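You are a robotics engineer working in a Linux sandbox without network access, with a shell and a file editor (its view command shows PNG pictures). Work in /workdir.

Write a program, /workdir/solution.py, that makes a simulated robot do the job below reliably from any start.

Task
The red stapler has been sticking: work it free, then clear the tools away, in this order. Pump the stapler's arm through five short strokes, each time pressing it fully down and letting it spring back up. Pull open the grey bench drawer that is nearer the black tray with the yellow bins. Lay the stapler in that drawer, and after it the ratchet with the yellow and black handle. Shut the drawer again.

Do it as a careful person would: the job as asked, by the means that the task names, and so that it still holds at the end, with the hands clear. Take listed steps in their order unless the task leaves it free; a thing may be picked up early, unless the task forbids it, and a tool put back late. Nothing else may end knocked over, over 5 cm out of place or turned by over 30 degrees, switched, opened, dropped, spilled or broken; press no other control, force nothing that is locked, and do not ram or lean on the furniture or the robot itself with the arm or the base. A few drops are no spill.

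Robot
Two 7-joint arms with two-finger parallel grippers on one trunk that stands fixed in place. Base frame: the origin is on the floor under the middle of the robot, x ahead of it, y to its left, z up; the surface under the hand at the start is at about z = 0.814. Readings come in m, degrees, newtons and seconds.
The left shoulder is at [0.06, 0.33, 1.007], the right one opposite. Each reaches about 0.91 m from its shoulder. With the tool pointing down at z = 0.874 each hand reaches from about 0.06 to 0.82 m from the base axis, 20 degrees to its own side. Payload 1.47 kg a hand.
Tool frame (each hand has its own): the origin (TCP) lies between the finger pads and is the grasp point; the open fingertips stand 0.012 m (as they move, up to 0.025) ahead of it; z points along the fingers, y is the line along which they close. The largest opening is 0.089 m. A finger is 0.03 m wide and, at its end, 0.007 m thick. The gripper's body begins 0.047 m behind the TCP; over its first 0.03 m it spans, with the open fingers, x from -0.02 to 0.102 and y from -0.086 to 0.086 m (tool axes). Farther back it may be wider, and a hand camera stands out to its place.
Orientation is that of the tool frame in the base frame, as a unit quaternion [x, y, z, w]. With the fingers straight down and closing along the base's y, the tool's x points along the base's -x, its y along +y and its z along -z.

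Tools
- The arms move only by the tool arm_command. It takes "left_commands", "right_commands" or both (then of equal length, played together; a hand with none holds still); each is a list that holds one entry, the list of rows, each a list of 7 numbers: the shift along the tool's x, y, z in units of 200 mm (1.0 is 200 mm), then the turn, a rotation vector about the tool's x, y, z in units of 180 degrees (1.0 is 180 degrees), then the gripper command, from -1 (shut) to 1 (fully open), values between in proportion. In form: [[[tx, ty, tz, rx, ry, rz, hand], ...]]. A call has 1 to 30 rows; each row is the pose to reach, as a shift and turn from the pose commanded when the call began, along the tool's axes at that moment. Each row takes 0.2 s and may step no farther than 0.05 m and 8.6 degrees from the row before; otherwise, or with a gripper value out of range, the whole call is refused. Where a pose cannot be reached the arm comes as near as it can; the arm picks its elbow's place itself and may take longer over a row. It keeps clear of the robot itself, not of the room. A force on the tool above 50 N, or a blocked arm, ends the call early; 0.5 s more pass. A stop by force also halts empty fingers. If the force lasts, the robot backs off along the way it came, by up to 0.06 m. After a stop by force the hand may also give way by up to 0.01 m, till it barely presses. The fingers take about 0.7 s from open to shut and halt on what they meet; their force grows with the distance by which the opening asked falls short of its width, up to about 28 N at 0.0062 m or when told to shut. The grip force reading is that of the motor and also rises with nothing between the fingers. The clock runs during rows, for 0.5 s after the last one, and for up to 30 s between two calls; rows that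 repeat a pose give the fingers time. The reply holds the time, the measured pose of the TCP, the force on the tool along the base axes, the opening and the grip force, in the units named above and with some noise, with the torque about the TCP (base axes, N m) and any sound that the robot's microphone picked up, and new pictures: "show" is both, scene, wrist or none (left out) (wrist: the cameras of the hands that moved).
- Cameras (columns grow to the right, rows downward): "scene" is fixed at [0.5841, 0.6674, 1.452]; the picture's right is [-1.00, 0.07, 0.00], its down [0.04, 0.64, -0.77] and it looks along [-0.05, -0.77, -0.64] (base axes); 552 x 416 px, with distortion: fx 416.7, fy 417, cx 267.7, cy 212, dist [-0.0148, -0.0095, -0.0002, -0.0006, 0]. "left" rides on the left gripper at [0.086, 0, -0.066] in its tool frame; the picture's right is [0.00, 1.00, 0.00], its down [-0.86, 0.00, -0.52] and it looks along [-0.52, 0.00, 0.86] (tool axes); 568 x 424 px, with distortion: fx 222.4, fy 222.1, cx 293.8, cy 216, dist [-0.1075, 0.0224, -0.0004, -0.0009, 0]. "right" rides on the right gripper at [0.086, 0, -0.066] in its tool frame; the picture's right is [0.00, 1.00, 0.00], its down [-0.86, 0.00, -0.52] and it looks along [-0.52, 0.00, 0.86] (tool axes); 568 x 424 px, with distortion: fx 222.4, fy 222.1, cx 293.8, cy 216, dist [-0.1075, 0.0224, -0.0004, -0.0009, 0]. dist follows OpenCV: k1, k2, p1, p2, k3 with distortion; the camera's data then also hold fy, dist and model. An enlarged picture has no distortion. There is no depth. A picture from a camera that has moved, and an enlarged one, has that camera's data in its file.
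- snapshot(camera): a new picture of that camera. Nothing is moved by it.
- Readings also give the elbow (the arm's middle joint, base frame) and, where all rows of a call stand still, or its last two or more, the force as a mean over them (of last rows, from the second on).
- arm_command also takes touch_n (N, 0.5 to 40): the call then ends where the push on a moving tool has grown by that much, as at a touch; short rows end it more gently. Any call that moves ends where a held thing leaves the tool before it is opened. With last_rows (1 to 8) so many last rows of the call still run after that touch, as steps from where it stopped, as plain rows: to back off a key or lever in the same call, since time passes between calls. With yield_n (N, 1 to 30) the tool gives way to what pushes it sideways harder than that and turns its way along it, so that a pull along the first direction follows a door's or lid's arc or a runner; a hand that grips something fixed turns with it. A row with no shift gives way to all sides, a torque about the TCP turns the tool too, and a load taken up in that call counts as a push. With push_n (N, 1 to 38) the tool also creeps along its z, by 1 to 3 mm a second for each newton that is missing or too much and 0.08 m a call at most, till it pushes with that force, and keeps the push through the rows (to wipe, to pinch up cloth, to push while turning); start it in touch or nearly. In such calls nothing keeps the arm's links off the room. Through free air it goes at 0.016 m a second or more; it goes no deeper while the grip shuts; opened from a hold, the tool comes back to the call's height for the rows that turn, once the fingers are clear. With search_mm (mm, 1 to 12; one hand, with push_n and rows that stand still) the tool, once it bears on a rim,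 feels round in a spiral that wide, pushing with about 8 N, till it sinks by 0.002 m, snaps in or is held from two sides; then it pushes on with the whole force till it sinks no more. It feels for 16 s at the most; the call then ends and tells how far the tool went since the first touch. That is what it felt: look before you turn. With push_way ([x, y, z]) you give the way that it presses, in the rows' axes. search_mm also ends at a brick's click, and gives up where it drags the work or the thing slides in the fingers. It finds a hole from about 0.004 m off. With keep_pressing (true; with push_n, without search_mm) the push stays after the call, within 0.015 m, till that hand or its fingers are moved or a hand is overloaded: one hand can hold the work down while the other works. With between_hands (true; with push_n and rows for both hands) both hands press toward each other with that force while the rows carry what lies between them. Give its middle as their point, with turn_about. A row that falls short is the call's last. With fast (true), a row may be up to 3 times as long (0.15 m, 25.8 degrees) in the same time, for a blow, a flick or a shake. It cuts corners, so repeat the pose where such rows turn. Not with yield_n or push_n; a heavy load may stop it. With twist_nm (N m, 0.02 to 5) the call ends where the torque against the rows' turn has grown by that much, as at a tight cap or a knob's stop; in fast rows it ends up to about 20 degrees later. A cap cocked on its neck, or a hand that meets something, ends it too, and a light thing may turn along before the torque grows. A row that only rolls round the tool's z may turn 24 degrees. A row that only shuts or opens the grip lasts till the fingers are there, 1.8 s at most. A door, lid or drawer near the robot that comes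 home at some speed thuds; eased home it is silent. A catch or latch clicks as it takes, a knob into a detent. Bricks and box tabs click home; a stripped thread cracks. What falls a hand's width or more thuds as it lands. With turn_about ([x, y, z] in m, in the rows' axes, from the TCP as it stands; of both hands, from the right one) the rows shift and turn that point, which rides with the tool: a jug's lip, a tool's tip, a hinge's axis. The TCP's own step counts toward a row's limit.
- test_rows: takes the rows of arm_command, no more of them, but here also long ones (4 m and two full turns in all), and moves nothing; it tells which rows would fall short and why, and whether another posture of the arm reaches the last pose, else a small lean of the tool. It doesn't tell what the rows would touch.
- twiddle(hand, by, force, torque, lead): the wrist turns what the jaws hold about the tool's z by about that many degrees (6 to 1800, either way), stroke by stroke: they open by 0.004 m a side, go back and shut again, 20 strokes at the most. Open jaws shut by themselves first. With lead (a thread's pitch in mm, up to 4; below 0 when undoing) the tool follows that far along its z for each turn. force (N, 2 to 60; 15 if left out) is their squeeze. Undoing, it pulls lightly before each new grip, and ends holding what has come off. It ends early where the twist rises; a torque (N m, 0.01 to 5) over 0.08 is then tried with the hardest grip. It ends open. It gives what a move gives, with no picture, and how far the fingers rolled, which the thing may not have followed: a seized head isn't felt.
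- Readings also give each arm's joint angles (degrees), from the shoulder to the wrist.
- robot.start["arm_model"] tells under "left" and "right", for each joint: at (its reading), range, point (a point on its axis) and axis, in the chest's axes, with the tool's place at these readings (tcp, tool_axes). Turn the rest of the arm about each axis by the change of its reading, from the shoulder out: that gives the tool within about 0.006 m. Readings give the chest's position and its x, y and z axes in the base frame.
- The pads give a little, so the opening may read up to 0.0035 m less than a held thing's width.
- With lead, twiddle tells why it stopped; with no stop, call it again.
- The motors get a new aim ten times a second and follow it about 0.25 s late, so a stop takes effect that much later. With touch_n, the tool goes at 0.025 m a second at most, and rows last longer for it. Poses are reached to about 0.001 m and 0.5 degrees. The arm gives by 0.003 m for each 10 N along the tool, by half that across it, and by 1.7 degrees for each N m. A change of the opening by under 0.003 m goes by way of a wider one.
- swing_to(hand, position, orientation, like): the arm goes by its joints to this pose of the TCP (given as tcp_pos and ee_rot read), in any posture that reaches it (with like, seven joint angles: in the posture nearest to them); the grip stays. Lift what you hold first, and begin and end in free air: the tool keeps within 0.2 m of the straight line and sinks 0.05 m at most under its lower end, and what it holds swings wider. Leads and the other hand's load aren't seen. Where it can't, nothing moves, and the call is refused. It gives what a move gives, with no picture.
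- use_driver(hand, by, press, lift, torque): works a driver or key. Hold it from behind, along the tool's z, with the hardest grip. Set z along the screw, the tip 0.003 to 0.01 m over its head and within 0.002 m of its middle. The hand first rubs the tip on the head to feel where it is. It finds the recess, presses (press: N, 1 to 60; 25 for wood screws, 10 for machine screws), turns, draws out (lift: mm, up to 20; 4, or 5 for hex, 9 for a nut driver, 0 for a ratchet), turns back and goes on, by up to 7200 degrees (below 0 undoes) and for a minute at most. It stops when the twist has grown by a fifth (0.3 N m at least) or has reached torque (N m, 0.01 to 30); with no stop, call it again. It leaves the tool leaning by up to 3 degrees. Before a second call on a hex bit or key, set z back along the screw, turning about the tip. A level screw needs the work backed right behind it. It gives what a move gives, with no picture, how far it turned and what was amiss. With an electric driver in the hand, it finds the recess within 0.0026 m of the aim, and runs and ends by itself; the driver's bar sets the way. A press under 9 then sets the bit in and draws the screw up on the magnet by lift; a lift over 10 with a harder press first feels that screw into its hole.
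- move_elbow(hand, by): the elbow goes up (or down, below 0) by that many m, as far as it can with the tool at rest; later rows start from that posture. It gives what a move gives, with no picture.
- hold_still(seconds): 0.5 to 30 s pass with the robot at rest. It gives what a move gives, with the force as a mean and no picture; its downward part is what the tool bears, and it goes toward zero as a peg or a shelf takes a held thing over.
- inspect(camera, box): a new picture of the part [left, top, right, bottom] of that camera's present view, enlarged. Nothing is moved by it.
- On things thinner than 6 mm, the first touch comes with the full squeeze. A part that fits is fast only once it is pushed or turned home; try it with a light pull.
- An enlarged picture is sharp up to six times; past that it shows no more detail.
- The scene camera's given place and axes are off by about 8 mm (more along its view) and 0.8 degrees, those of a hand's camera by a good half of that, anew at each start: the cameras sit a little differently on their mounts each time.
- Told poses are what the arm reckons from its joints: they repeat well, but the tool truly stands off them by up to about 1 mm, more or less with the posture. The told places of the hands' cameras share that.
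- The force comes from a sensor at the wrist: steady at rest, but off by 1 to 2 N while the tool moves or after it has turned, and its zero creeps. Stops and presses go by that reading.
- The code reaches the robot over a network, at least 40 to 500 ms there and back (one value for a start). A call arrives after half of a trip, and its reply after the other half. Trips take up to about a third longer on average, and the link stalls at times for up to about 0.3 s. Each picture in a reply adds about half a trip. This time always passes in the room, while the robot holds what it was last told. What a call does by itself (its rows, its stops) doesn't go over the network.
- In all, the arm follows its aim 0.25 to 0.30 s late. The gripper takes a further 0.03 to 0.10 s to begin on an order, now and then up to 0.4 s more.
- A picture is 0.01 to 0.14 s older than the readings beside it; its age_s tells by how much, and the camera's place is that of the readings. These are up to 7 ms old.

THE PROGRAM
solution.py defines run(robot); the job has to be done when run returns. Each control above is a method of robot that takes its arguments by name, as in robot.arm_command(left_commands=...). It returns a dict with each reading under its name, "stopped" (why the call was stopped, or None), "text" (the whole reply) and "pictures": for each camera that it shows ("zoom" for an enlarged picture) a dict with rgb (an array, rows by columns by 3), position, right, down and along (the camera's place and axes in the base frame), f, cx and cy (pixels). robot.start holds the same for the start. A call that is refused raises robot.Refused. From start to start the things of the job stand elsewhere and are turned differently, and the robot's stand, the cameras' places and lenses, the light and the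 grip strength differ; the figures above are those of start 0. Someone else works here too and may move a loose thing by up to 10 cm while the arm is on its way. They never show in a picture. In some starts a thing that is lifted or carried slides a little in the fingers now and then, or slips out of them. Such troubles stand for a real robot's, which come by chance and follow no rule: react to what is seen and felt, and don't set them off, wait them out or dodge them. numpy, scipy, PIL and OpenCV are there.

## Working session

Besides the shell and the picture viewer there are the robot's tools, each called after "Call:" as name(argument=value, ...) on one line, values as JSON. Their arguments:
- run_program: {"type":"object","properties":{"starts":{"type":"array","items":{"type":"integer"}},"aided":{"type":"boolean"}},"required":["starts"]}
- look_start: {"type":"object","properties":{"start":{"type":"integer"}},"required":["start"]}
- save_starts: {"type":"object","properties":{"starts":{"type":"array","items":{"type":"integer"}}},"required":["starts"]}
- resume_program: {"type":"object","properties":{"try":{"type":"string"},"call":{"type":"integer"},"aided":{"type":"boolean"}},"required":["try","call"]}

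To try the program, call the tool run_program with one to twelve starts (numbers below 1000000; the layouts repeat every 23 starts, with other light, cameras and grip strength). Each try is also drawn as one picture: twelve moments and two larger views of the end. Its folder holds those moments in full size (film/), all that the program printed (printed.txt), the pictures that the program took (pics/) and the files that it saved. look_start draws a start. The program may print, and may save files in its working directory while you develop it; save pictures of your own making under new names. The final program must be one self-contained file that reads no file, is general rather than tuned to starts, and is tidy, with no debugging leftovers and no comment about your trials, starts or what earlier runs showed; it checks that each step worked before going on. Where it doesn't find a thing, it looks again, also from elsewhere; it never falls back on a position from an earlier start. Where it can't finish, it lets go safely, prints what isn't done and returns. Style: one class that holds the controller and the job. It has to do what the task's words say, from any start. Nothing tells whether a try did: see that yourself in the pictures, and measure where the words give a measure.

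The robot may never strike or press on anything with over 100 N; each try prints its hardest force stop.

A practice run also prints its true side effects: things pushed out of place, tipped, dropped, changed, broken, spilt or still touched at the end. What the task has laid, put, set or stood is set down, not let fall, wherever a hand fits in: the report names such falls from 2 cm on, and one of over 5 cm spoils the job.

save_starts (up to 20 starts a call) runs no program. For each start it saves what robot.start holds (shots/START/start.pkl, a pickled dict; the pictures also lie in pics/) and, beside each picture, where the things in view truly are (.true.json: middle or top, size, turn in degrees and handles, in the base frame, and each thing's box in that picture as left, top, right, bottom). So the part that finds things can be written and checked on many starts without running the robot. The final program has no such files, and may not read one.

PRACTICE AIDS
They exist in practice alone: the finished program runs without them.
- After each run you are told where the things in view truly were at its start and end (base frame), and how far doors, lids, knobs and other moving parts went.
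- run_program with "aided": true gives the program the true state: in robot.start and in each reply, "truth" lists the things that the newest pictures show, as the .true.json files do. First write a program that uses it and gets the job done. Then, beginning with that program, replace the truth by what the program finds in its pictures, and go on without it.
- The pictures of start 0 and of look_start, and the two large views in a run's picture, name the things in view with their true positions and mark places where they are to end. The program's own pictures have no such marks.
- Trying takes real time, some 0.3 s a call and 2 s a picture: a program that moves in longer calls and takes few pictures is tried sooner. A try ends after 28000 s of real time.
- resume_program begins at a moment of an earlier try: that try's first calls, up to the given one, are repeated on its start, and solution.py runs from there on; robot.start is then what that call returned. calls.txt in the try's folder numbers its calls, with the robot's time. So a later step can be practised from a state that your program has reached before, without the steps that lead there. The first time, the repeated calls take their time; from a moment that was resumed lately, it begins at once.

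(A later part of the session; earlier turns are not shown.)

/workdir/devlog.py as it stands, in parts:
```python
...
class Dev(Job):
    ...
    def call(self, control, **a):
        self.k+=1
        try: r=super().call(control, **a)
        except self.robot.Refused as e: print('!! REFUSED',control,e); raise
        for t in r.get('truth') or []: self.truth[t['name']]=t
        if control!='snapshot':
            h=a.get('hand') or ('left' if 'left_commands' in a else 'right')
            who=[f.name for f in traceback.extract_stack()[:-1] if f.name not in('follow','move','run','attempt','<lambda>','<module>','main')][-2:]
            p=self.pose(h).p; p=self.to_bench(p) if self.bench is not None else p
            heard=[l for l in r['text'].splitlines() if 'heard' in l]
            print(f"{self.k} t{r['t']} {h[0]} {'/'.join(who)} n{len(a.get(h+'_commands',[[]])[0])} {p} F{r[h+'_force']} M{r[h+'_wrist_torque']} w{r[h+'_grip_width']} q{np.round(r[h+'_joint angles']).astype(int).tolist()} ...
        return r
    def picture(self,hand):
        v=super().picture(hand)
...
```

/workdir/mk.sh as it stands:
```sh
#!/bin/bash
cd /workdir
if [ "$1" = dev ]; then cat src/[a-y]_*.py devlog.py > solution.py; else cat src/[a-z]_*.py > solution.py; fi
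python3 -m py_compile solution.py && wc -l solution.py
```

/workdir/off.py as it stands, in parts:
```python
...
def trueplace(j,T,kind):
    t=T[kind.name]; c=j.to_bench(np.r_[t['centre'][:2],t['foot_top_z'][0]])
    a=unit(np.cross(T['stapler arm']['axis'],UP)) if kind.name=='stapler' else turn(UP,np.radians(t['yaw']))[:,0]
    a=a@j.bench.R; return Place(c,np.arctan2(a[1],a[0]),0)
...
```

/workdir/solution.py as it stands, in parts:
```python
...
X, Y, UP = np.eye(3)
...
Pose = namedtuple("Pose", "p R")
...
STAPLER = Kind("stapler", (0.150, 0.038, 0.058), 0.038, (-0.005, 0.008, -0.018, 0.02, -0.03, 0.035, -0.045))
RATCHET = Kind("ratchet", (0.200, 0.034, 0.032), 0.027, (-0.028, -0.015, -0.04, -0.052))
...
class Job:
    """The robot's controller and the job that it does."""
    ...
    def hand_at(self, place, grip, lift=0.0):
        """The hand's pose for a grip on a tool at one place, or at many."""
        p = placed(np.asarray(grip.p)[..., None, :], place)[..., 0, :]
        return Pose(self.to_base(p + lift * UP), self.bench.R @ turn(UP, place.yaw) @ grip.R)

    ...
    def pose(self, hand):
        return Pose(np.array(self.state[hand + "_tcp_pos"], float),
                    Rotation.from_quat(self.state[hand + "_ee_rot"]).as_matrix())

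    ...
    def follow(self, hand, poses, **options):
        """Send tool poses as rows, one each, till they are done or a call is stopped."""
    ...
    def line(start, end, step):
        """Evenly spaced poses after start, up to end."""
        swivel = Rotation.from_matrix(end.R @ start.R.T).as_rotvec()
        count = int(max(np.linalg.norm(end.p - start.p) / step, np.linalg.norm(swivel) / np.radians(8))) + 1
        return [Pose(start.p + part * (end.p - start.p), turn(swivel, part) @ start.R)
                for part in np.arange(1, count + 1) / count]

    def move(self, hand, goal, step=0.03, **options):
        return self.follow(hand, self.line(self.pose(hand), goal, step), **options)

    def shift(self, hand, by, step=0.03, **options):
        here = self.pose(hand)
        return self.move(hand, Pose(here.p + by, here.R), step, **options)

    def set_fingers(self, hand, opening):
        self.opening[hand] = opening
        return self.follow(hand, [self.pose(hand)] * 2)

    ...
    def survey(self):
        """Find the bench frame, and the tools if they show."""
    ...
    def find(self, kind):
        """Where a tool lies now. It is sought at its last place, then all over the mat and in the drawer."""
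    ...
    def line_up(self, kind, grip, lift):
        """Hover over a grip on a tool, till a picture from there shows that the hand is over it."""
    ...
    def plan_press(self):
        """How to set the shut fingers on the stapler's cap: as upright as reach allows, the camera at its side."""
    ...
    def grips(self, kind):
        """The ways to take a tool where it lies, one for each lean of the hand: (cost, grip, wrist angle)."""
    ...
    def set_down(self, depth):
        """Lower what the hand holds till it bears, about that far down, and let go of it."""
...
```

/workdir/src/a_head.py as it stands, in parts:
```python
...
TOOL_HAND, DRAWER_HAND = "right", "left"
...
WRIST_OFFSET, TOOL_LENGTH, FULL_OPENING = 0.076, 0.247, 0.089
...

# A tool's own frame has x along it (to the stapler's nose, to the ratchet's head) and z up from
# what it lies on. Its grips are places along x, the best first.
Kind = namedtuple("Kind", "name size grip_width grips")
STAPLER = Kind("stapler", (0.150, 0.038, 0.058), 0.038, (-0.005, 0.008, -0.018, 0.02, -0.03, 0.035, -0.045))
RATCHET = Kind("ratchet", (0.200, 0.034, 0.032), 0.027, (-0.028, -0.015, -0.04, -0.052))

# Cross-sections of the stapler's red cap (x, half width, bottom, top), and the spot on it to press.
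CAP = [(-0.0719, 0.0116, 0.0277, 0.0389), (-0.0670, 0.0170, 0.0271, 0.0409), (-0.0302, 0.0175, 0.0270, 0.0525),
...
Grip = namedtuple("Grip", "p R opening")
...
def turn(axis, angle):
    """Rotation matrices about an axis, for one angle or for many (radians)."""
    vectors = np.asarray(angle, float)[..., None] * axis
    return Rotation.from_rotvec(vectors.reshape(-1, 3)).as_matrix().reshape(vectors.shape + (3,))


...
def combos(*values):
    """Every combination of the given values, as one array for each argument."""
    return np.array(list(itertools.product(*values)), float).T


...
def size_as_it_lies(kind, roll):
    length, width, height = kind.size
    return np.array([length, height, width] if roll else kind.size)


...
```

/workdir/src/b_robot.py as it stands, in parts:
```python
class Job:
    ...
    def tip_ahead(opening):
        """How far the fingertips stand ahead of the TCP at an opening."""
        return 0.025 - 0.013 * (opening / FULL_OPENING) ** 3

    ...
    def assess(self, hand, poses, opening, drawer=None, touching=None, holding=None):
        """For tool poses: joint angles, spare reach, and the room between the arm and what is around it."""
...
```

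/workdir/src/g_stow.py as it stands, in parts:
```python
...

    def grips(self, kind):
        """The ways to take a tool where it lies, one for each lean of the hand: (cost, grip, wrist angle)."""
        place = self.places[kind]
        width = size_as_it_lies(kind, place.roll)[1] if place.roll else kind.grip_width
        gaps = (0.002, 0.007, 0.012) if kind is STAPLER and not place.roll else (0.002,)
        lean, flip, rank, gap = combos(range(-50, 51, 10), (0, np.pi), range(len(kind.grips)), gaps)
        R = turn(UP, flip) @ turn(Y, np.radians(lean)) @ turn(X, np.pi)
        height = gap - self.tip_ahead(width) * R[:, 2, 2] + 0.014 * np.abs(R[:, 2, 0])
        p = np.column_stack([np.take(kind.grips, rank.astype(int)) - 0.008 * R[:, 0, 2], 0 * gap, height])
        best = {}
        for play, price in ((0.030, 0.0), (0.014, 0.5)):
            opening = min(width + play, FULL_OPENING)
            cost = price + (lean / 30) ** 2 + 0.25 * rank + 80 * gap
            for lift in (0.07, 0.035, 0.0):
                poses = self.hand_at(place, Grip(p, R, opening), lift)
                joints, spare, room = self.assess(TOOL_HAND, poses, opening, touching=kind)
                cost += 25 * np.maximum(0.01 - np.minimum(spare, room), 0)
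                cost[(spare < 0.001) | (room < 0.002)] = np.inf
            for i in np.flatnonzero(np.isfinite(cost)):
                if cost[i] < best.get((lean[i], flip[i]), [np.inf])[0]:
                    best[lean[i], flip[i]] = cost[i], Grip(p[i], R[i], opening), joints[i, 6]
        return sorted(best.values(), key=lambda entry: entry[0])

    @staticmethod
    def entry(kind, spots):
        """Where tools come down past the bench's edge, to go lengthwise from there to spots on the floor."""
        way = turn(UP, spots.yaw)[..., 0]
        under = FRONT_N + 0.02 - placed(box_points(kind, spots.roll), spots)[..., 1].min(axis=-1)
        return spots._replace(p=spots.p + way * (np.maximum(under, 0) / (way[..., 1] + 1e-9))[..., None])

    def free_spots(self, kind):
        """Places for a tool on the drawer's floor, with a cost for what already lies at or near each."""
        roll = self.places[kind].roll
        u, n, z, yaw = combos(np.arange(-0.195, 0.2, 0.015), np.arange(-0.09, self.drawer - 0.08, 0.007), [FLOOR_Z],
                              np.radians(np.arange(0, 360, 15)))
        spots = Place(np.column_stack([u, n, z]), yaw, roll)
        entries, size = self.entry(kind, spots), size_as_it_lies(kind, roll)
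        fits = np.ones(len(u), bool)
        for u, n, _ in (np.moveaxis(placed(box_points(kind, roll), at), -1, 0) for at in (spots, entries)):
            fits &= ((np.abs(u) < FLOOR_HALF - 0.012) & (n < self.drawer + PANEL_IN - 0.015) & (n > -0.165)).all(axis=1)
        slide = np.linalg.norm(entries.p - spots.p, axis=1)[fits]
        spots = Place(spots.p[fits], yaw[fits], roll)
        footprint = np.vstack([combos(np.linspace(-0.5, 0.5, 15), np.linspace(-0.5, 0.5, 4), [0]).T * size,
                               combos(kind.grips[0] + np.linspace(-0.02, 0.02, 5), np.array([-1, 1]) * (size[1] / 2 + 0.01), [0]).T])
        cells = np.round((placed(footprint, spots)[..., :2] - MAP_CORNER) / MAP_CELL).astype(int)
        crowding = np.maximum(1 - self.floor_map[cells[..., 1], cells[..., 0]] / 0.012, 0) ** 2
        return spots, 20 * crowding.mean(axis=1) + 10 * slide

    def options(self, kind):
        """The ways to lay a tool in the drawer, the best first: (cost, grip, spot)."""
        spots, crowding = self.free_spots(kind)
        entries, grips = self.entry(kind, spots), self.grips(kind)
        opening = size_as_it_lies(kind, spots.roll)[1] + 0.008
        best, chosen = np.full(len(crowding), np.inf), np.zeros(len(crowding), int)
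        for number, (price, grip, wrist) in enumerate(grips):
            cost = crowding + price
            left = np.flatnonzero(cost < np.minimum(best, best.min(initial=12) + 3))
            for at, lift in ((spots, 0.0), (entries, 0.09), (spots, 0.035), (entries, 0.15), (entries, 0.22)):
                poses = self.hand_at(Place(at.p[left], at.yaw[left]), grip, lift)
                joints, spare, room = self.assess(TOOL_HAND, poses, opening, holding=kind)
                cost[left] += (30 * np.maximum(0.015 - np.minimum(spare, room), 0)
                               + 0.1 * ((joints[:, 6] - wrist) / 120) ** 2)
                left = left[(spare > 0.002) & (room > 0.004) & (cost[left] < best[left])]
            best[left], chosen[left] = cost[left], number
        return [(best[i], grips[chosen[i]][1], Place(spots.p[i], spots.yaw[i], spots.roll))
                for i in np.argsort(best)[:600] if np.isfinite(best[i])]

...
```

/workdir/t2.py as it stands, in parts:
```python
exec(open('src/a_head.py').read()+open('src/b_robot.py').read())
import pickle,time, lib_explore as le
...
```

View /workdir/runs/006_start0/film.png

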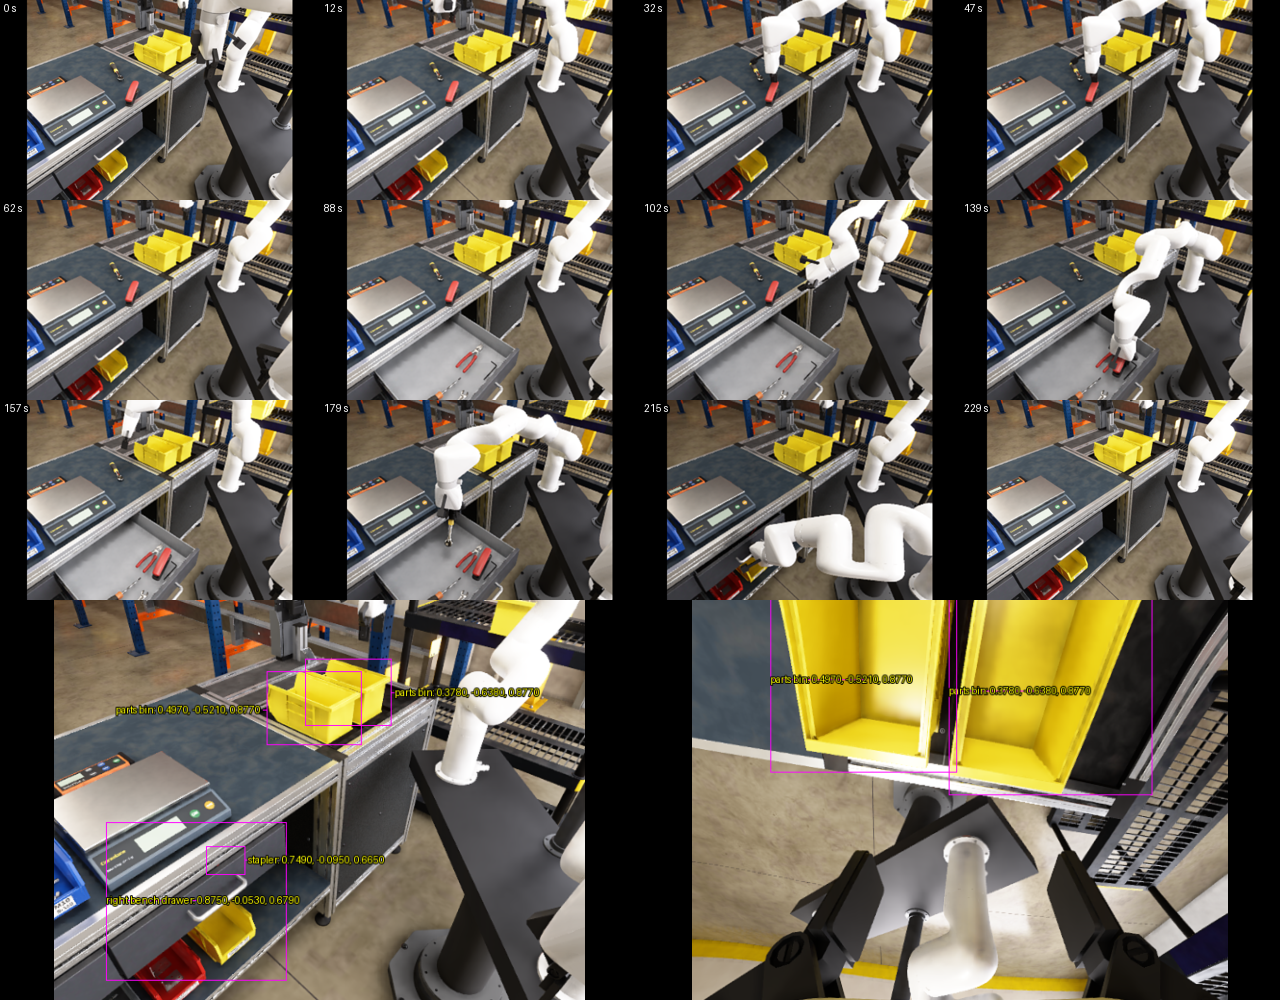

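```bash
cd /workdir && grep -E "^(55|56|57|58|59|61|62|71|72|73|74|77) " runs/006_start0/printed.txt | cut -c1-130; python3 - <<'E'
d=open('devlog.py').read()
d=d.replace('''        return r
    def picture''','''            if h=='right' and getattr(self,'inhand',None) and any(w in('carry','set_down','pick_up','test') for w in who):
                t=self.truth[self.inhand]; P=self.pose(h); print('      in hand',((np.array(t['centre'])-P.p)@P.R*1000).round(),'tilt',t['tilt'],'z',t['foot_top_z'],'arm',self.truth['stapler arm']['now'],'gf',r['right_gripper_force'])
        return r
    def pick_up(self,kind,*a):
        self.inhand=kind.name; return super().pick_up(kind,*a)
    def picture''',1)
d=d.replace("('STOP '+r['stopped'][:330])","('STOP '+r['stopped'].replace('the force on the tool changed by as much as was asked; the commanded pose now lies on the row\\'s line, as far along as the tool got','touch')[:330])")
open('devlog.py','w').write(d)
E
./mk.sh dev; cat >> solution.py <<'E'
def test(j):
    h='right'
    j.survey(); j.find(STAPLER); aim=j.plan_press(); j.set_fingers(h,0)
    for back in (None,0.003,0.007):
        j.line_up(STAPLER,aim,0.01); s=j.pose(h); deep=Pose(s.p-0.0386*UP,s.R)
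        if back is None: r=j.follow(h,j.line(s,deep,0.005),touch_n=12)
        else: r=j.follow(h,j.line(s,deep,0.005)+[Pose(deep.p+back*UP,s.R)],touch_n=12,last_rows=1)
        print('ARM',back,j.truth['stapler arm']['now'])
        if back==0.003: print(r['text'][:900], r.keys())
    def tryg(kind,x,gap):
        j.find(kind); j.trust[kind]=0.6
        g=[g for c,g,w in j.grips(kind) if g.R[2,2]<-0.99][0]
        g=g._replace(p=np.array([x,0,0.0245+gap])); print('GRIP',kind.name,x,gap,g.R[:,0])
        try: j.pick_up(kind,g)
        except Job.Trouble:
            j.move(h,j.hand_at(j.places[kind],g),0.005,touch_n=5); j.set_fingers(h,0)
        j.follow(h,[j.pose(h)]*3)
        j.shift(h,0.08*UP,0.02); j.picture(h); j.follow(h,[j.pose(h)]*10)
        j.shift(h,-0.05*UP,0.012); j.set_down(0.03); j.shift(h,0.08*UP)
    tryg(STAPLER,-0.005,0.002); tryg(STAPLER,-0.02,0.002)
    for x in (-0.012,0.0,0.015,0.03): tryg(RATCHET,x,0.002)
def run(robot):
    j=Dev(robot); j.truth={t['name']:t for t in robot.start.get('truth') or []}
    test(j)
E
```

```text
55 t128.9 r stow/pick_up n14 [-0.2268 -0.0899  0.8513] F[0.1, -0.5, 0.1] M[0.1, 0.02, -0.01] w0.068 q[2, 35, 21, 90, -14, 57, -48]
56 t130.3 r pick_up/set_fingers n2 [-0.2268 -0.0899  0.8515] F[-0.1, 0.2, 0.2] M[-0.15, 0.05, 0.0] w0.0381 q[2, 35, 21, 90, -14, 5
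57 t135.0 r stow/carry n20 [-0.1142  0.2073  0.886 ] F[0.2, -0.4, -2.5] M[0.04, 0.03, 0.0] w0.0347 q[34, 44, 21, 69, -16, 70, -5] 
58 t139.0 r stow/carry n17 [-0.1158  0.2055  0.7094] F[-0.2, -0.3, -2.3] M[0.02, -0.01, -0.01] w0.0347 q[35, 58, 17, 74, -19, 50, 
59 t141.8 r set_down/shift n16 [-0.1156  0.205   0.6834] F[0.0, -0.4, -1.2] M[0.07, -0.01, 0.0] w0.0347 q[36, 61, 16, 73, -20, 48,
61 t144.4 r set_down/set_fingers n2 [-0.1156  0.2054  0.6825] F[0.1, -0.1, -0.2] M[0.0, 0.01, 0.0] w0.0477 q[36, 61, 16, 73, -20, 
62 t147.9 r stow/carry n14 [-0.1152  0.2043  0.8889] F[-0.3, -0.3, -0.6] M[0.04, -0.03, -0.01] w0.0477 q[34, 44, 20, 69, -14, 70, 
71 t171.4 r stow/pick_up n14 [-0.3365 -0.3601  0.8522] F[0.2, 0.3, 0.1] M[-0.03, 0.04, 0.01] w0.0568 q[-8, 55, 4, 54, -4, 72, -116
72 t172.9 r pick_up/set_fingers n2 [-0.3358 -0.3596  0.8522] F[0.2, 0.5, 0.1] M[-0.04, 0.05, 0.03] w0.0285 q[-8, 55, 4, 54, -4, 72
73 t178.9 r stow/carry n27 [-0.1002  0.0382  0.8871] F[0.7, 0.2, -2.1] M[-0.1, 0.12, -0.01] w0.0285 q[31, 51, 3, 55, -3, 74, -41] 
74 t183.0 r stow/carry n17 [-0.0982  0.036   0.7086] F[-0.2, -0.2, -0.9] M[-0.05, 0.05, 0.04] w0.0269 q[31, 65, 3, 60, -4, 56, -41
77 t191.0 r stow/carry n14 [-0.0996  0.0371  0.8895] F[0.4, 0.1, -0.4] M[-0.01, 0.05, -0.01] w0.0387 q[30, 51, 5, 54, -4, 75, -40]
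1113 solution.py
```

Call:
run_program(starts=[0], aided=true)

```text
start 0: the program ran to its end; ended at 255 s after 138 calls; force stops 0; side effects: none; picture: runs/007_start0/film.png
truly, at the start (base frame, m): stapler arm middle [0.636, -0.138, 0.867], turned to -0.0 degrees (shut 0.0, open 9.0); right bench drawer middle [0.875, -0.053, 0.679], slid to 0.0 (shut 0.0, open 0.36); stapler middle [0.636, -0.139, 0.842], turned 75.0 degrees; ratchet middle [0.738, -0.373, 0.842], turned 112.0 degrees; parts bin middle [0.378, -0.638, 0.877], turned -134.0 degrees; parts bin middle [0.497, -0.521, 0.877], turned -135.0 degrees
truly, at the end (base frame, m): stapler arm middle [0.636, -0.137, 0.867], turned to -0.0 degrees (shut 0.0, open 9.0); right bench drawer middle [0.875, -0.053, 0.679], slid to 0.0 (shut 0.0, open 0.36); stapler middle [0.636, -0.139, 0.842], turned 75.0 degrees; ratchet middle [0.738, -0.38, 0.842], turned 112.0 degrees; parts bin middle [0.497, -0.521, 0.877], turned -135.0 degrees; tare key middle [0.758, -0.051, 0.869], slid to -0.0 (shut 0.0, open 0.002); remote power key middle [1.035, -0.266, 0.854], slid to -0.0 (shut 0.0, open 0.002); scale power key middle [0.787, -0.023, 0.869], slid to -0.0 (shut 0.0, open 0.002); down key middle [1.052, -0.231, 0.854], slid to -0.0 (shut 0.0, open 0.002); lift key middle [1.07, -0.249, 0.854], slid to -0.0 (shut 0.0, open 0.002); parts scale middle [0.912, -0.042, 0.863], turned -135.0 degrees; come key middle [1.076, -0.207, 0.854], slid to -0.0 (shut 0.0, open 0.002); shuttle remote middle [1.097, -0.203, 0.841], turned -135.0 degrees; go key middle [1.094, -0.225, 0.854], slid to -0.0 (shut 0.0, open 0.002)
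truly, parts that move: stapler arm turns from 0 (shut) to 9 (open) degrees: -0 at the start, -0 to 7.8 on the way, -0 at the end; right bench drawer slides from 0 (shut) to 360 (open) mm: 0 at the start, 0 to 0 on the way, 0 at the end; tare key slides from 0 (shut) to 2 (open) mm: -0 at the start, -0 to -0 on the way, -0 at the end; scale power key slides from 0 (shut) to 2 (open) mm: -0 at the start, -0 to -0 on the way, -0 at the end; remote power key slides from 0 (shut) to 2 (open) mm: -0 at the start, -0 to -0 on the way, -0 at the end; down key slides from 0 (shut) to 2 (open) mm: -0 at the start, -0 to -0 on the way, -0 at the end; come key slides from 0 (shut) to 2 (open) mm: -0 at the start, -0 to -0 on the way, -0 at the end; lift key slides from 0 (shut) to 2 (open) mm: -0 at the start, -0 to -0 on the way, -0 at the end
.3129  0.8525] F[-0.1, 0.1, 0.2] M[-0.02, -0.01, 0.0] w0.0563 q[-13, 48, 17, 67, -13, 67, -108] 
      in hand [-23.  -0.  10.] tilt 0 z [0.826, 0.858] arm -0.0 gf 0.0
126 t233.6 r pick_up/set_fingers n2 [-0.3196 -0.3127  0.8524] F[1.1, -0.3, 0.4] M[0.0, -0.03, 0.0] w0.0163 q[-13, 48, 17, 68, -13, 66, -108] 
      in hand [-23.   0.  10.] tilt 0 z [0.826, 0.858] arm -0.0 gf 27.8
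127 t235.0 r pick_up/set_fingers n2 [-0.3198 -0.3126  0.8523] F[-0.3, -0.1, 0.1] M[0.02, -0.05, -0.01] w0.0568 q[-13, 48, 17, 68, -13, 66, -108] 
      in hand [-23.   0.  10.] tilt 0 z [0.826, 0.858] arm -0.0 gf 0.0
128 t236.8 r pick_up/pick_up n5 [-0.3191 -0.3126  0.9225] F[-0.2, 0.0, 0.3] M[0.01, -0.04, -0.01] w0.0568 q[-12, 46, 17, 59, -13, 77, -109] 
      in hand [-23.   0.  81.] tilt 0 z [0.826, 0.858] arm -0.0 gf 0.0
!! TROUBLE the fingers did not get round the ratchet
129 t240.5 r test/tryg n15 [-0.3193 -0.3128  0.8523] F[0.2, -0.2, 0.1] M[0.03, 0.02, 0.01] w0.0568 q[-13, 48, 17, 68, -13, 66, -108] 
      in hand [-23.  -0.  10.] tilt 0 z [0.826, 0.858] arm -0.0 gf 0.1
130 t241.9 r tryg/set_fingers n2 [-0.3192 -0.3129  0.8527] F[0.1, -0.4, 0.0] M[0.04, 0.02, 0.04] w0.0163 q[-13, 48, 17, 68, -13, 66, -108] 
131 t243.1 r test/tryg n3 [-0.3192 -0.3129  0.8527] F[0.1, -0.3, 0.0] M[0.03, 0.03, 0.03] w0.0163 q[-13, 48, 17, 68, -13, 66, -108] 
      in hand [-23.  -0.  11.] tilt 0 z [0.826, 0.858] arm -0.0 gf 28.1
132 t244.6 r tryg/shift n4 [-0.3188 -0.3121  0.9323] F[0.1, -0.1, -2.5] M[0.02, 0.0, -0.01] w0.0163 q[-12, 45, 18, 59, -12, 78, -109] 
134 t247.5 r test/tryg n10 [-0.3191 -0.3125  0.9325] F[0.0, -0.1, -2.5] M[-0.01, -0.02, 0.0] w0.0163 q[-12, 45, 18, 59, -12, 78, -109] 
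      in hand [-23.   0.  10.] tilt 0 z [0.905, 0.938] arm -0.0 gf 28.5
135 t249.2 r tryg/shift n5 [-0.319  -0.3127  0.8824] F[0.1, -0.3, -2.2] M[0.03, 0.01, -0.01] w0.0163 q[-13, 46, 17, 65, -13, 70, -108] 
136 t252.4 r set_down/shift n15 [-0.3197 -0.313   0.8528] F[-0.1, 0.1, -1.9] M[0.01, 0.01, 0.01] w0.0163 q[-13, 48, 17, 68, -13, 66, -108] STOP stopped in row 13 (right hand): touch
      in hand [-23.   0.  11.] tilt 0 z [0.826, 0.858] arm -0.0 gf 28.1
137 t253.6 r set_down/set_fingers n2 [-0.3197 -0.313   0.8528] F[-0.2, 0.1, -0.2] M[-0.02, -0.04, 0.0] w0.0285 q[-13, 48, 17, 68, -13, 66, -108] 
      in hand [-23.   0.  11.] tilt 0 z [0.826, 0.858] arm -0.0 gf 0.1
138 t255.0 r tryg/shift n3 [-0.3192 -0.3126  0.9328] F[-0.1, -0.1, 0.1] M[0.02, -0.01, 0.02] w0.0285 q[-12, 45, 17, 59, -12, 78, -109]
```

```bash
cd /workdir && f=runs/007_start0/printed.txt; sed -n '/^17 /,/^GRIP/p' $f | cut -c1-420 | sed 's/ q\[[^]]*\]//' | head -50; sed -n '/^GRIP/,$p' $f | grep -A1 -E "GRIP|test/tryg n(3|10) |set_down/shift" | grep -v '^--' | sed 's/ q\[[^]]*\]//' | cut -c1-150 | grep -v pick_up
```

```text
17 t37.8 r _run_code/test n8 [-0.2653 -0.1143  0.8963] F[-1.7, -1.7, 4.2] M[0.03, 0.04, 0.0] w0.0 heard: thud STOP stopped in row 8 (right hand): touch
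ARM None 7.8
18 t38.8 r line_up/travel n1 [-0.2645 -0.1132  0.9232] F[-0.2, -0.3, -0.3] M[0.03, -0.04, 0.0] w0.0 
19 t40.2 r line_up/travel n4 [-0.2654 -0.1137  1.0355] F[0.1, 0.0, -0.5] M[0.0, 0.01, 0.0] w0.0 
20 t41.1 r travel/swing n0 [-0.2662 -0.1115  1.0363] F[-0.1, -0.2, 0.0] M[0.02, -0.02, 0.0] w0.0 
21 t42.6 r line_up/travel n4 [-0.2655 -0.1118  0.9257] F[-0.2, -0.3, -0.2] M[0.03, -0.04, 0.01] w0.0 
22 t43.4 r line_up/travel n1 [-0.2666 -0.1106  0.9179] F[0.0, -0.4, 0.0] M[0.06, 0.0, 0.0] w0.0 
   see 6 stapler [-0.2303 -0.0908  0.826 ] -150 roll 0.0 dip 0.00 trust 0.60 err [-0.1  0.8  0. ] -0.0
24 t46.8 r _run_code/test n9 [-0.2668 -0.1123  0.8981] F[1.4, -0.9, 3.2] M[-0.05, -0.01, -0.02] w0.0 heard: thud 
ARM 0.003 6.6
t: 46.8
left_tcp_pos: [0.33, 0.5197, 1.1067]
left_ee_rot: [0.955, 0.296, -0.002, 0.0]
left_force: [0.7, -0.6, 0.2]
left_wrist_torque: [0.09, 0.04, -0.07]
left_grip_width: 0.0888
left_gripper_force: 0.1
left_joint angles: [-36.6, -27.8, 1.2, 120.2, 0.5, 87.9, -1.2]
left_elbow: [-0.0118, 0.2751, 1.291]
right_tcp_pos: [0.6247, -0.1796, 0.8981]
right_ee_rot: [0.994, -0.109, 0.002, 0.001]
right_force: [1.4, -0.9, 3.2]
right_wrist_torque: [-0.05, -0.01, -0.02]
right_grip_width: 0.0
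right_gripper_force: 22.4
right_joint angles: [16.1, 25.3, -1.3, 94.8, 0.4, 59.8, 27.2]
right_elbow: [0.226, -0.283, 1.249]
right joints allow a turn about the tool's z of: [160.0, -230.0]
a touch in row 8; it went on from row 9
chest position: [0.0, -0.0001, 1.007]
chest axes: [[1.0, 0.0, 0.0], [0.0, 1.0, 0.0], [0.0, 0.0, 1.0]]
heard: thud dict_keys(['stopped', 'text', 't', 'left_tcp_pos', 'left_ee_rot', 'left_force', 'left_wrist_torque', 'left_grip_width', 'left_gripper_force', 'left_joint angles', 'left_elbow', 'right_tcp_pos', 'right_ee_rot', 'right_force', 'right_wrist_torque', 'right_grip_width', 'right_gripper_force', 'right_joint angles', 'right_elbow', "right joints allow a turn about the tool's z of", 'a touch in row 8; it went on 
25 t47.8 r line_up/travel n1 [-0.2668 -0.1106  0.9247] F[-0.3, 0.3, -0.3] M[-0.05, -0.04, -0.01] w0.0 
26 t49.4 r line_up/travel n4 [-0.2668 -0.1122  1.0361] F[-0.1, 0.1, 0.1] M[-0.01, -0.01, 0.01] w0.0 
27 t50.3 r travel/swing n0 [-0.2656 -0.1118  1.0362] F[0.0, 0.1, -0.3] M[-0.02, 0.01, 0.0] w0.0 
28 t52.6 r line_up/travel n4 [-0.2659 -0.1106  0.9258] F[0.1, 0.1, -0.1] M[-0.02, 0.02, 0.0] w0.0 
29 t54.2 r line_up/travel n1 [-0.2656 -0.1108  0.9175] F[0.0, 0.0, -0.2] M[0.0, 0.02, 0.0] w0.0 
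   see 7 stapler [-0.2301 -0.0907  0.826 ] -150 roll 0.0 dip 0.00 trust 0.60 err [0.  0.9 0. ] -0.0
31 t57.7 r _run_code/test n9 [-0.2656 -0.1122  0.902 ] F[1.5, -0.9, 2.8] M[0.02, -0.01, -0.02] w0.0 heard: thud 
ARM 0.007 4.4
32 t60.3 r look_at/travel n9 [-0.3126  0.021   0.9319] F[0.2, 0.1, -0.2] M[-0.07, -0.09, 0.03] w0.0 
33 t62.1 r look_at/set_fingers n2 [-0.3129  0.0206  0.9309] F[0.2, 0.2, -0.1] M[-0.07, -0.08, 0.02] w0.0888 
   see 8 stapler [-0.2295 -0.0922  0.826 ] -150 roll 0.0 dip 0.00 trust 0.60 err [ 0.7 -0.6  0. ] 0.3
GRIP stapler -0.005 0.002 [1. 0. 0.]
GRIP stapler -0.005 0.002 [1. 0. 0.]
40 t74.8 r test/tryg n3 [-0.2263 -0.0894  0.8531] F[0.1, -0.2, 0.5] M[-0.11, 0.01, 0.04] w0.0381 
      in hand [ 4.  0. 11.] tilt 0 z [0.826, 0.858] arm -0.0 gf 28.0
43 t79.4 r test/tryg n10 [-0.2263 -0.0892  0.933 ] F[0.1, 0.1, -2.2] M[-0.03, 0.03, 0.0] w0.0381 
      in hand [ 5. -0. 11.] tilt 0 z [0.906, 0.938] arm -0.0 gf 27.9
45 t84.3 r set_down/shift n15 [-0.2263 -0.0897  0.8531] F[0.2, -0.1, -2.1] M[0.01, -0.01, 0.0] w0.0381 STOP stopped in row 13 (right hand): touch
      in hand [ 4.  0. 11.] tilt 0 z [0.826, 0.858] arm -0.0 gf 28.0
GRIP stapler -0.02 0.002 [1. 0. 0.]
56 t106.0 r test/tryg n3 [-0.2131 -0.0817  0.8528] F[1.1, 0.1, 0.2] M[-0.11, 0.07, 0.05] w0.0381 
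      in hand [20.  0. 11.] tilt 0 z [0.826, 0.858] arm -0.0 gf 27.7
59 t110.4 r test/tryg n10 [-0.2133 -0.082   0.9324] F[-0.2, 0.2, -2.2] M[-0.02, -0.03, 0.01] w0.0381 
      in hand [19.  0. 11.] tilt 0 z [0.905, 0.937] arm -0.0 gf 27.4
61 t115.3 r set_down/shift n15 [-0.2131 -0.0817  0.8531] F[-0.1, -0.3, -2.0] M[0.07, -0.02, 0.01] w0.0381 STOP stopped in row 13 (right hand): touch
      in hand [20.  0. 11.] tilt 0 z [0.826, 0.858] arm -0.0 gf 27.9
GRIP ratchet -0.012 0.002 [1. 0. 0.]
72 t135.9 r test/tryg n3 [-0.3304 -0.3442  0.8521] F[0.0, -0.3, 0.3] M[0.03, -0.03, -0.05] w0.0253 
      in hand [17.  0. 10.] tilt 1 z [0.826, 0.859] arm -0.0 gf 27.7
75 t140.2 r test/tryg n10 [-0.3308 -0.3445  0.9324] F[0.7, -0.1, -0.5] M[0.02, -0.05, -0.05] w0.0253 
      in hand [10.  0. 30.] tilt 41 z [0.825, 0.979] arm -0.0 gf 27.9
77 t145.1 r set_down/shift n15 [-0.3307 -0.3442  0.8527] F[0.1, -0.2, -1.6] M[0.01, 0.02, -0.01] w0.0243 STOP stopped in row 13 (right hand): touch
      in hand [14. -0. 11.] tilt 1 z [0.826, 0.859] arm -0.0 gf 27.8
GRIP ratchet 0.0 0.002 [1. 0. 0.]
90 t169.2 r test/tryg n3 [-0.328  -0.3366  0.8528] F[0.2, -0.6, -0.1] M[0.0, 0.01, -0.02] w0.0227 
      in hand [ 5. -0. 11.] tilt 0 z [0.826, 0.858] arm -0.0 gf 27.8
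93 t173.8 r test/tryg n10 [-0.3282 -0.3369  0.9325] F[0.2, 0.2, -2.3] M[-0.12, -0.01, 0.01] w0.0227 
      in hand [ 8. -0. 12.] tilt 15 z [0.879, 0.961] arm -0.0 gf 27.7
95 t177.0 r set_down/shift n15 [-0.3284 -0.337   0.8766] F[0.0, 0.1, -1.9] M[-0.1, -0.02, 0.01] w0.0227 STOP stopped in row 5 (right hand): touch
      in hand [ 6.  0. 13.] tilt 12 z [0.829, 0.9] arm -0.0 gf 28.1
96 t180.1 r set_down/shift n13 [-0.3293 -0.3373  0.853 ] F[0.2, -0.1, -1.5] M[-0.01, 0.05, 0.01] w0.0227 STOP stopped in row 12 (right hand): touch
      in hand [ 5.  0. 11.] tilt 0 z [0.826, 0.858] arm -0.0 gf 28.6
GRIP ratchet 0.015 0.002 [1. 0. 0.]
109 t202.6 r test/tryg n3 [-0.3233 -0.3243  0.8524] F[0.7, 0.1, 0.1] M[0.01, -0.01, -0.03] w0.0224 
      in hand [-9.  0. 10.] tilt 0 z [0.826, 0.858] arm -0.0 gf 27.8
112 t207.2 r test/tryg n10 [-0.3236 -0.324   0.9322] F[-0.1, 0.0, -2.4] M[-0.04, -0.03, 0.0] w0.0224 
      in hand [-8. -0. 15.] tilt 37 z [0.844, 0.991] arm -0.0 gf 27.9
114 t211.9 r set_down/shift n15 [-0.3236 -0.3236  0.854 ] F[0.3, 0.1, -1.6] M[-0.03, 0.0, -0.01] w0.0224 STOP stopped in row 13 (right hand): touch
      in hand [-12.  -0.  12.] tilt 1 z [0.826, 0.859] arm -0.0 gf 28.6
GRIP ratchet 0.03 0.002 [1. 0. 0.]
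131 t243.1 r test/tryg n3 [-0.3192 -0.3129  0.8527] F[0.1, -0.3, 0.0] M[0.03, 0.03, 0.03] w0.0163 
      in hand [-23.  -0.  11.] tilt 0 z [0.826, 0.858] arm -0.0 gf 28.1
134 t247.5 r test/tryg n10 [-0.3191 -0.3125  0.9325] F[0.0, -0.1, -2.5] M[-0.01, -0.02, 0.0] w0.0163 
      in hand [-23.   0.  10.] tilt 0 z [0.905, 0.938] arm -0.0 gf 28.5
136 t252.4 r set_down/shift n15 [-0.3197 -0.313   0.8528] F[-0.1, 0.1, -1.9] M[0.01, 0.01, 0.01] w0.0163 STOP stopped in row 13 (right hand): touch
      in hand [-23.   0.  11.] tilt 0 z [0.826, 0.858] arm -0.0 gf 28.1
```

```bash
cd /workdir
python3 - <<'E'
a=open('src/a_head.py').read()
old=a[a.index("# A tool's own frame"):a.index("# Cross-sections")]
a=a.replace(old,'''# A tool's own frame has x along it (to the stapler's nose, to the ratchet's head) and z up from
# what it lies on. Its grips are places along x, the nearest to its centre of mass first.
Kind = namedtuple("Kind", "name size grip_width grip_height grips")
STAPLER = Kind("stapler", (0.150, 0.038, 0.058), 0.038, 0.022, (-0.006, 0.007, -0.019, 0.02, -0.032))
RATCHET = Kind("ratchet", (0.200, 0.034, 0.032), 0.016, 0.016, (0.037,))

''')
open('src/a_head.py','w').write(a)
g=open('src/g_stow.py').read()
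old=g[g.index("    def grips("):g.index("    @staticmethod\n    def entry")]
g=g.replace(old,'''    def grips(self, kind):
        """The ways to take a tool where it lies, one for each lean along it: (cost, grip, wrist angle)."""
        place = self.places[kind]
        width = size_as_it_lies(kind, place.roll)[1] if place.roll else kind.grip_width
        gaps = (0.002, 0.007, 0.012) if kind is STAPLER else (0.0015,)
        lean, flip, side, x, gap = combos(range(-50, 51, 10), (0, np.pi), range(-24, 25, 6), kind.grips, gaps)
        R = turn(X, np.radians(side)) @ turn(UP, flip) @ turn(Y, np.radians(lean)) @ turn(X, np.pi)
        best = {}
        for play, price in ((0.028, 0.0), (0.014, 0.5)):
            opening = min(width + play, FULL_OPENING)
            height = gap + np.max([np.abs(R[:, 2]) @ [0.014, wide / 2 + 0.006, self.tip_ahead(wide)]
                                   for wide in (width, opening)], axis=0)
            ahead = (kind.grip_height - height) / R[:, 2, 2]
            p = x[:, None] * X + kind.grip_height * UP - ahead[:, None] * R[..., 2]
            bite = self.tip_ahead(width) - ahead + 0.007 * np.abs(np.tan(np.radians(lean)))
            cost = (price + (lean / 30) ** 2 + (side / 10) ** 2 + ((x - kind.grips[0]) / 0.02) ** 2 + 80 * gap
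                    + 200 * np.maximum(0.013 - bite, 0))
            left = np.flatnonzero(bite > 0.005)
            for lift in (0.07, 0.035, 0.0):
                poses = self.hand_at(place, Grip(p[left], R[left], opening), lift)
                joints, spare, room = self.assess(TOOL_HAND, poses, opening, touching=kind)
                cost[left] += 40 * np.maximum(0.01 - np.minimum(spare, room), 0)
                left, wrists = [values[(spare > 0.001) & (room > 0.002)] for values in (left, joints[:, 6])]
            for i, wrist in zip(left, wrists):
                if cost[i] < best.get((lean[i], flip[i]), [np.inf])[0]:
                    best[lean[i], flip[i]] = cost[i], Grip(p[i], R[i], opening), wrist
        return sorted(best.values(), key=lambda entry: entry[0])

''')
g=g.replace("np.array([-1, 1]) * (size[1] / 2 + 0.01)","np.array([-1, 1]) * (kind.grip_width / 2 + 0.012)")
g=g.replace("opening = size_as_it_lies(kind, spots.roll)[1] + 0.008","opening = (kind.size[2] if spots.roll else kind.grip_width) + 0.012")
g=g.replace("best.min(initial=12) + 3","best.min(initial=30) + 2")
open('src/g_stow.py','w').write(g)
E
python3 -m cProfile -s tottime t11.py 3 20 | head -24
```

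```text
3 press 0 x-0.1 pull [ 0.   -0.77 -0.64] 1.0 0.0 0.348 | st 0 [-0.006  0.026] 0.066 [-0.12   0.036] 210 h0.035 sw1 sl0.00 | ra 12 [0.037 0.03 ] 0.044 [-0.105  0.204] 195 h0.095 sw154 sl0.00 22s
20 press 50 x0.4 pull [-0.   -0.57 -0.82] -1.0 -0.025 0.246 | st 32 [-0.026  0.034] 0.066 [ 0.015 -0.006] 210 h0.095 sw-50 sl0.07 | ra 30 [0.029 0.03 ] 0.044 [-0.105  0.099] 195 h0.035 sw-65 sl0.00 9s
         1365684 function calls (1347917 primitive calls) in 31.519 seconds

   Ordered by: internal time

   ncalls  tottime  percall  cumtime  percall filename:lineno(function)
    46987   14.548    0.000   14.548    0.000 {method 'reduce' of 'numpy.ufunc' objects}
    15954    4.284    0.000   16.420    0.001 <string>:96(box_distance)
      853    1.790    0.002    9.457    0.011 <string>:149(posture)
     1706    1.514    0.001    1.514    0.001 <string>:163(leaning)
    21855    1.060    0.000    5.771    0.000 _linalg.py:2623(norm)
     2563    1.054    0.000    1.911    0.001 numeric.py:1556(cross)
    11064    0.724    0.000    0.724    0.000 {method 'astype' of 'numpy.ndarray' objects}
      853    0.648    0.001    0.650    0.001 shape_base.py:380(stack)
      853    0.619    0.001   26.907    0.032 <string>:217(assess)
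     3554    0.559    0.000    0.689    0.000 <string>:112(placed)
     1200    0.527    0.000    1.497    0.001 <string>:940(total)
     4265    0.422    0.000    2.108    0.000 <string>:77(dot)
     2308    0.286    0.000    0.287    0.000 <string>:146(to_base)
    91/88    0.254    0.003    0.261    0.003 {built-in method _imp.create_dynamic}
     1706    0.235    0.000    0.286    0.000 <string>:160(corner)
        6    0.229    0.038    0.873    0.146 <string>:892(free_spots)
     1613    0.228    0.000    1.859    0.001 <string>:212(distance_to)
```

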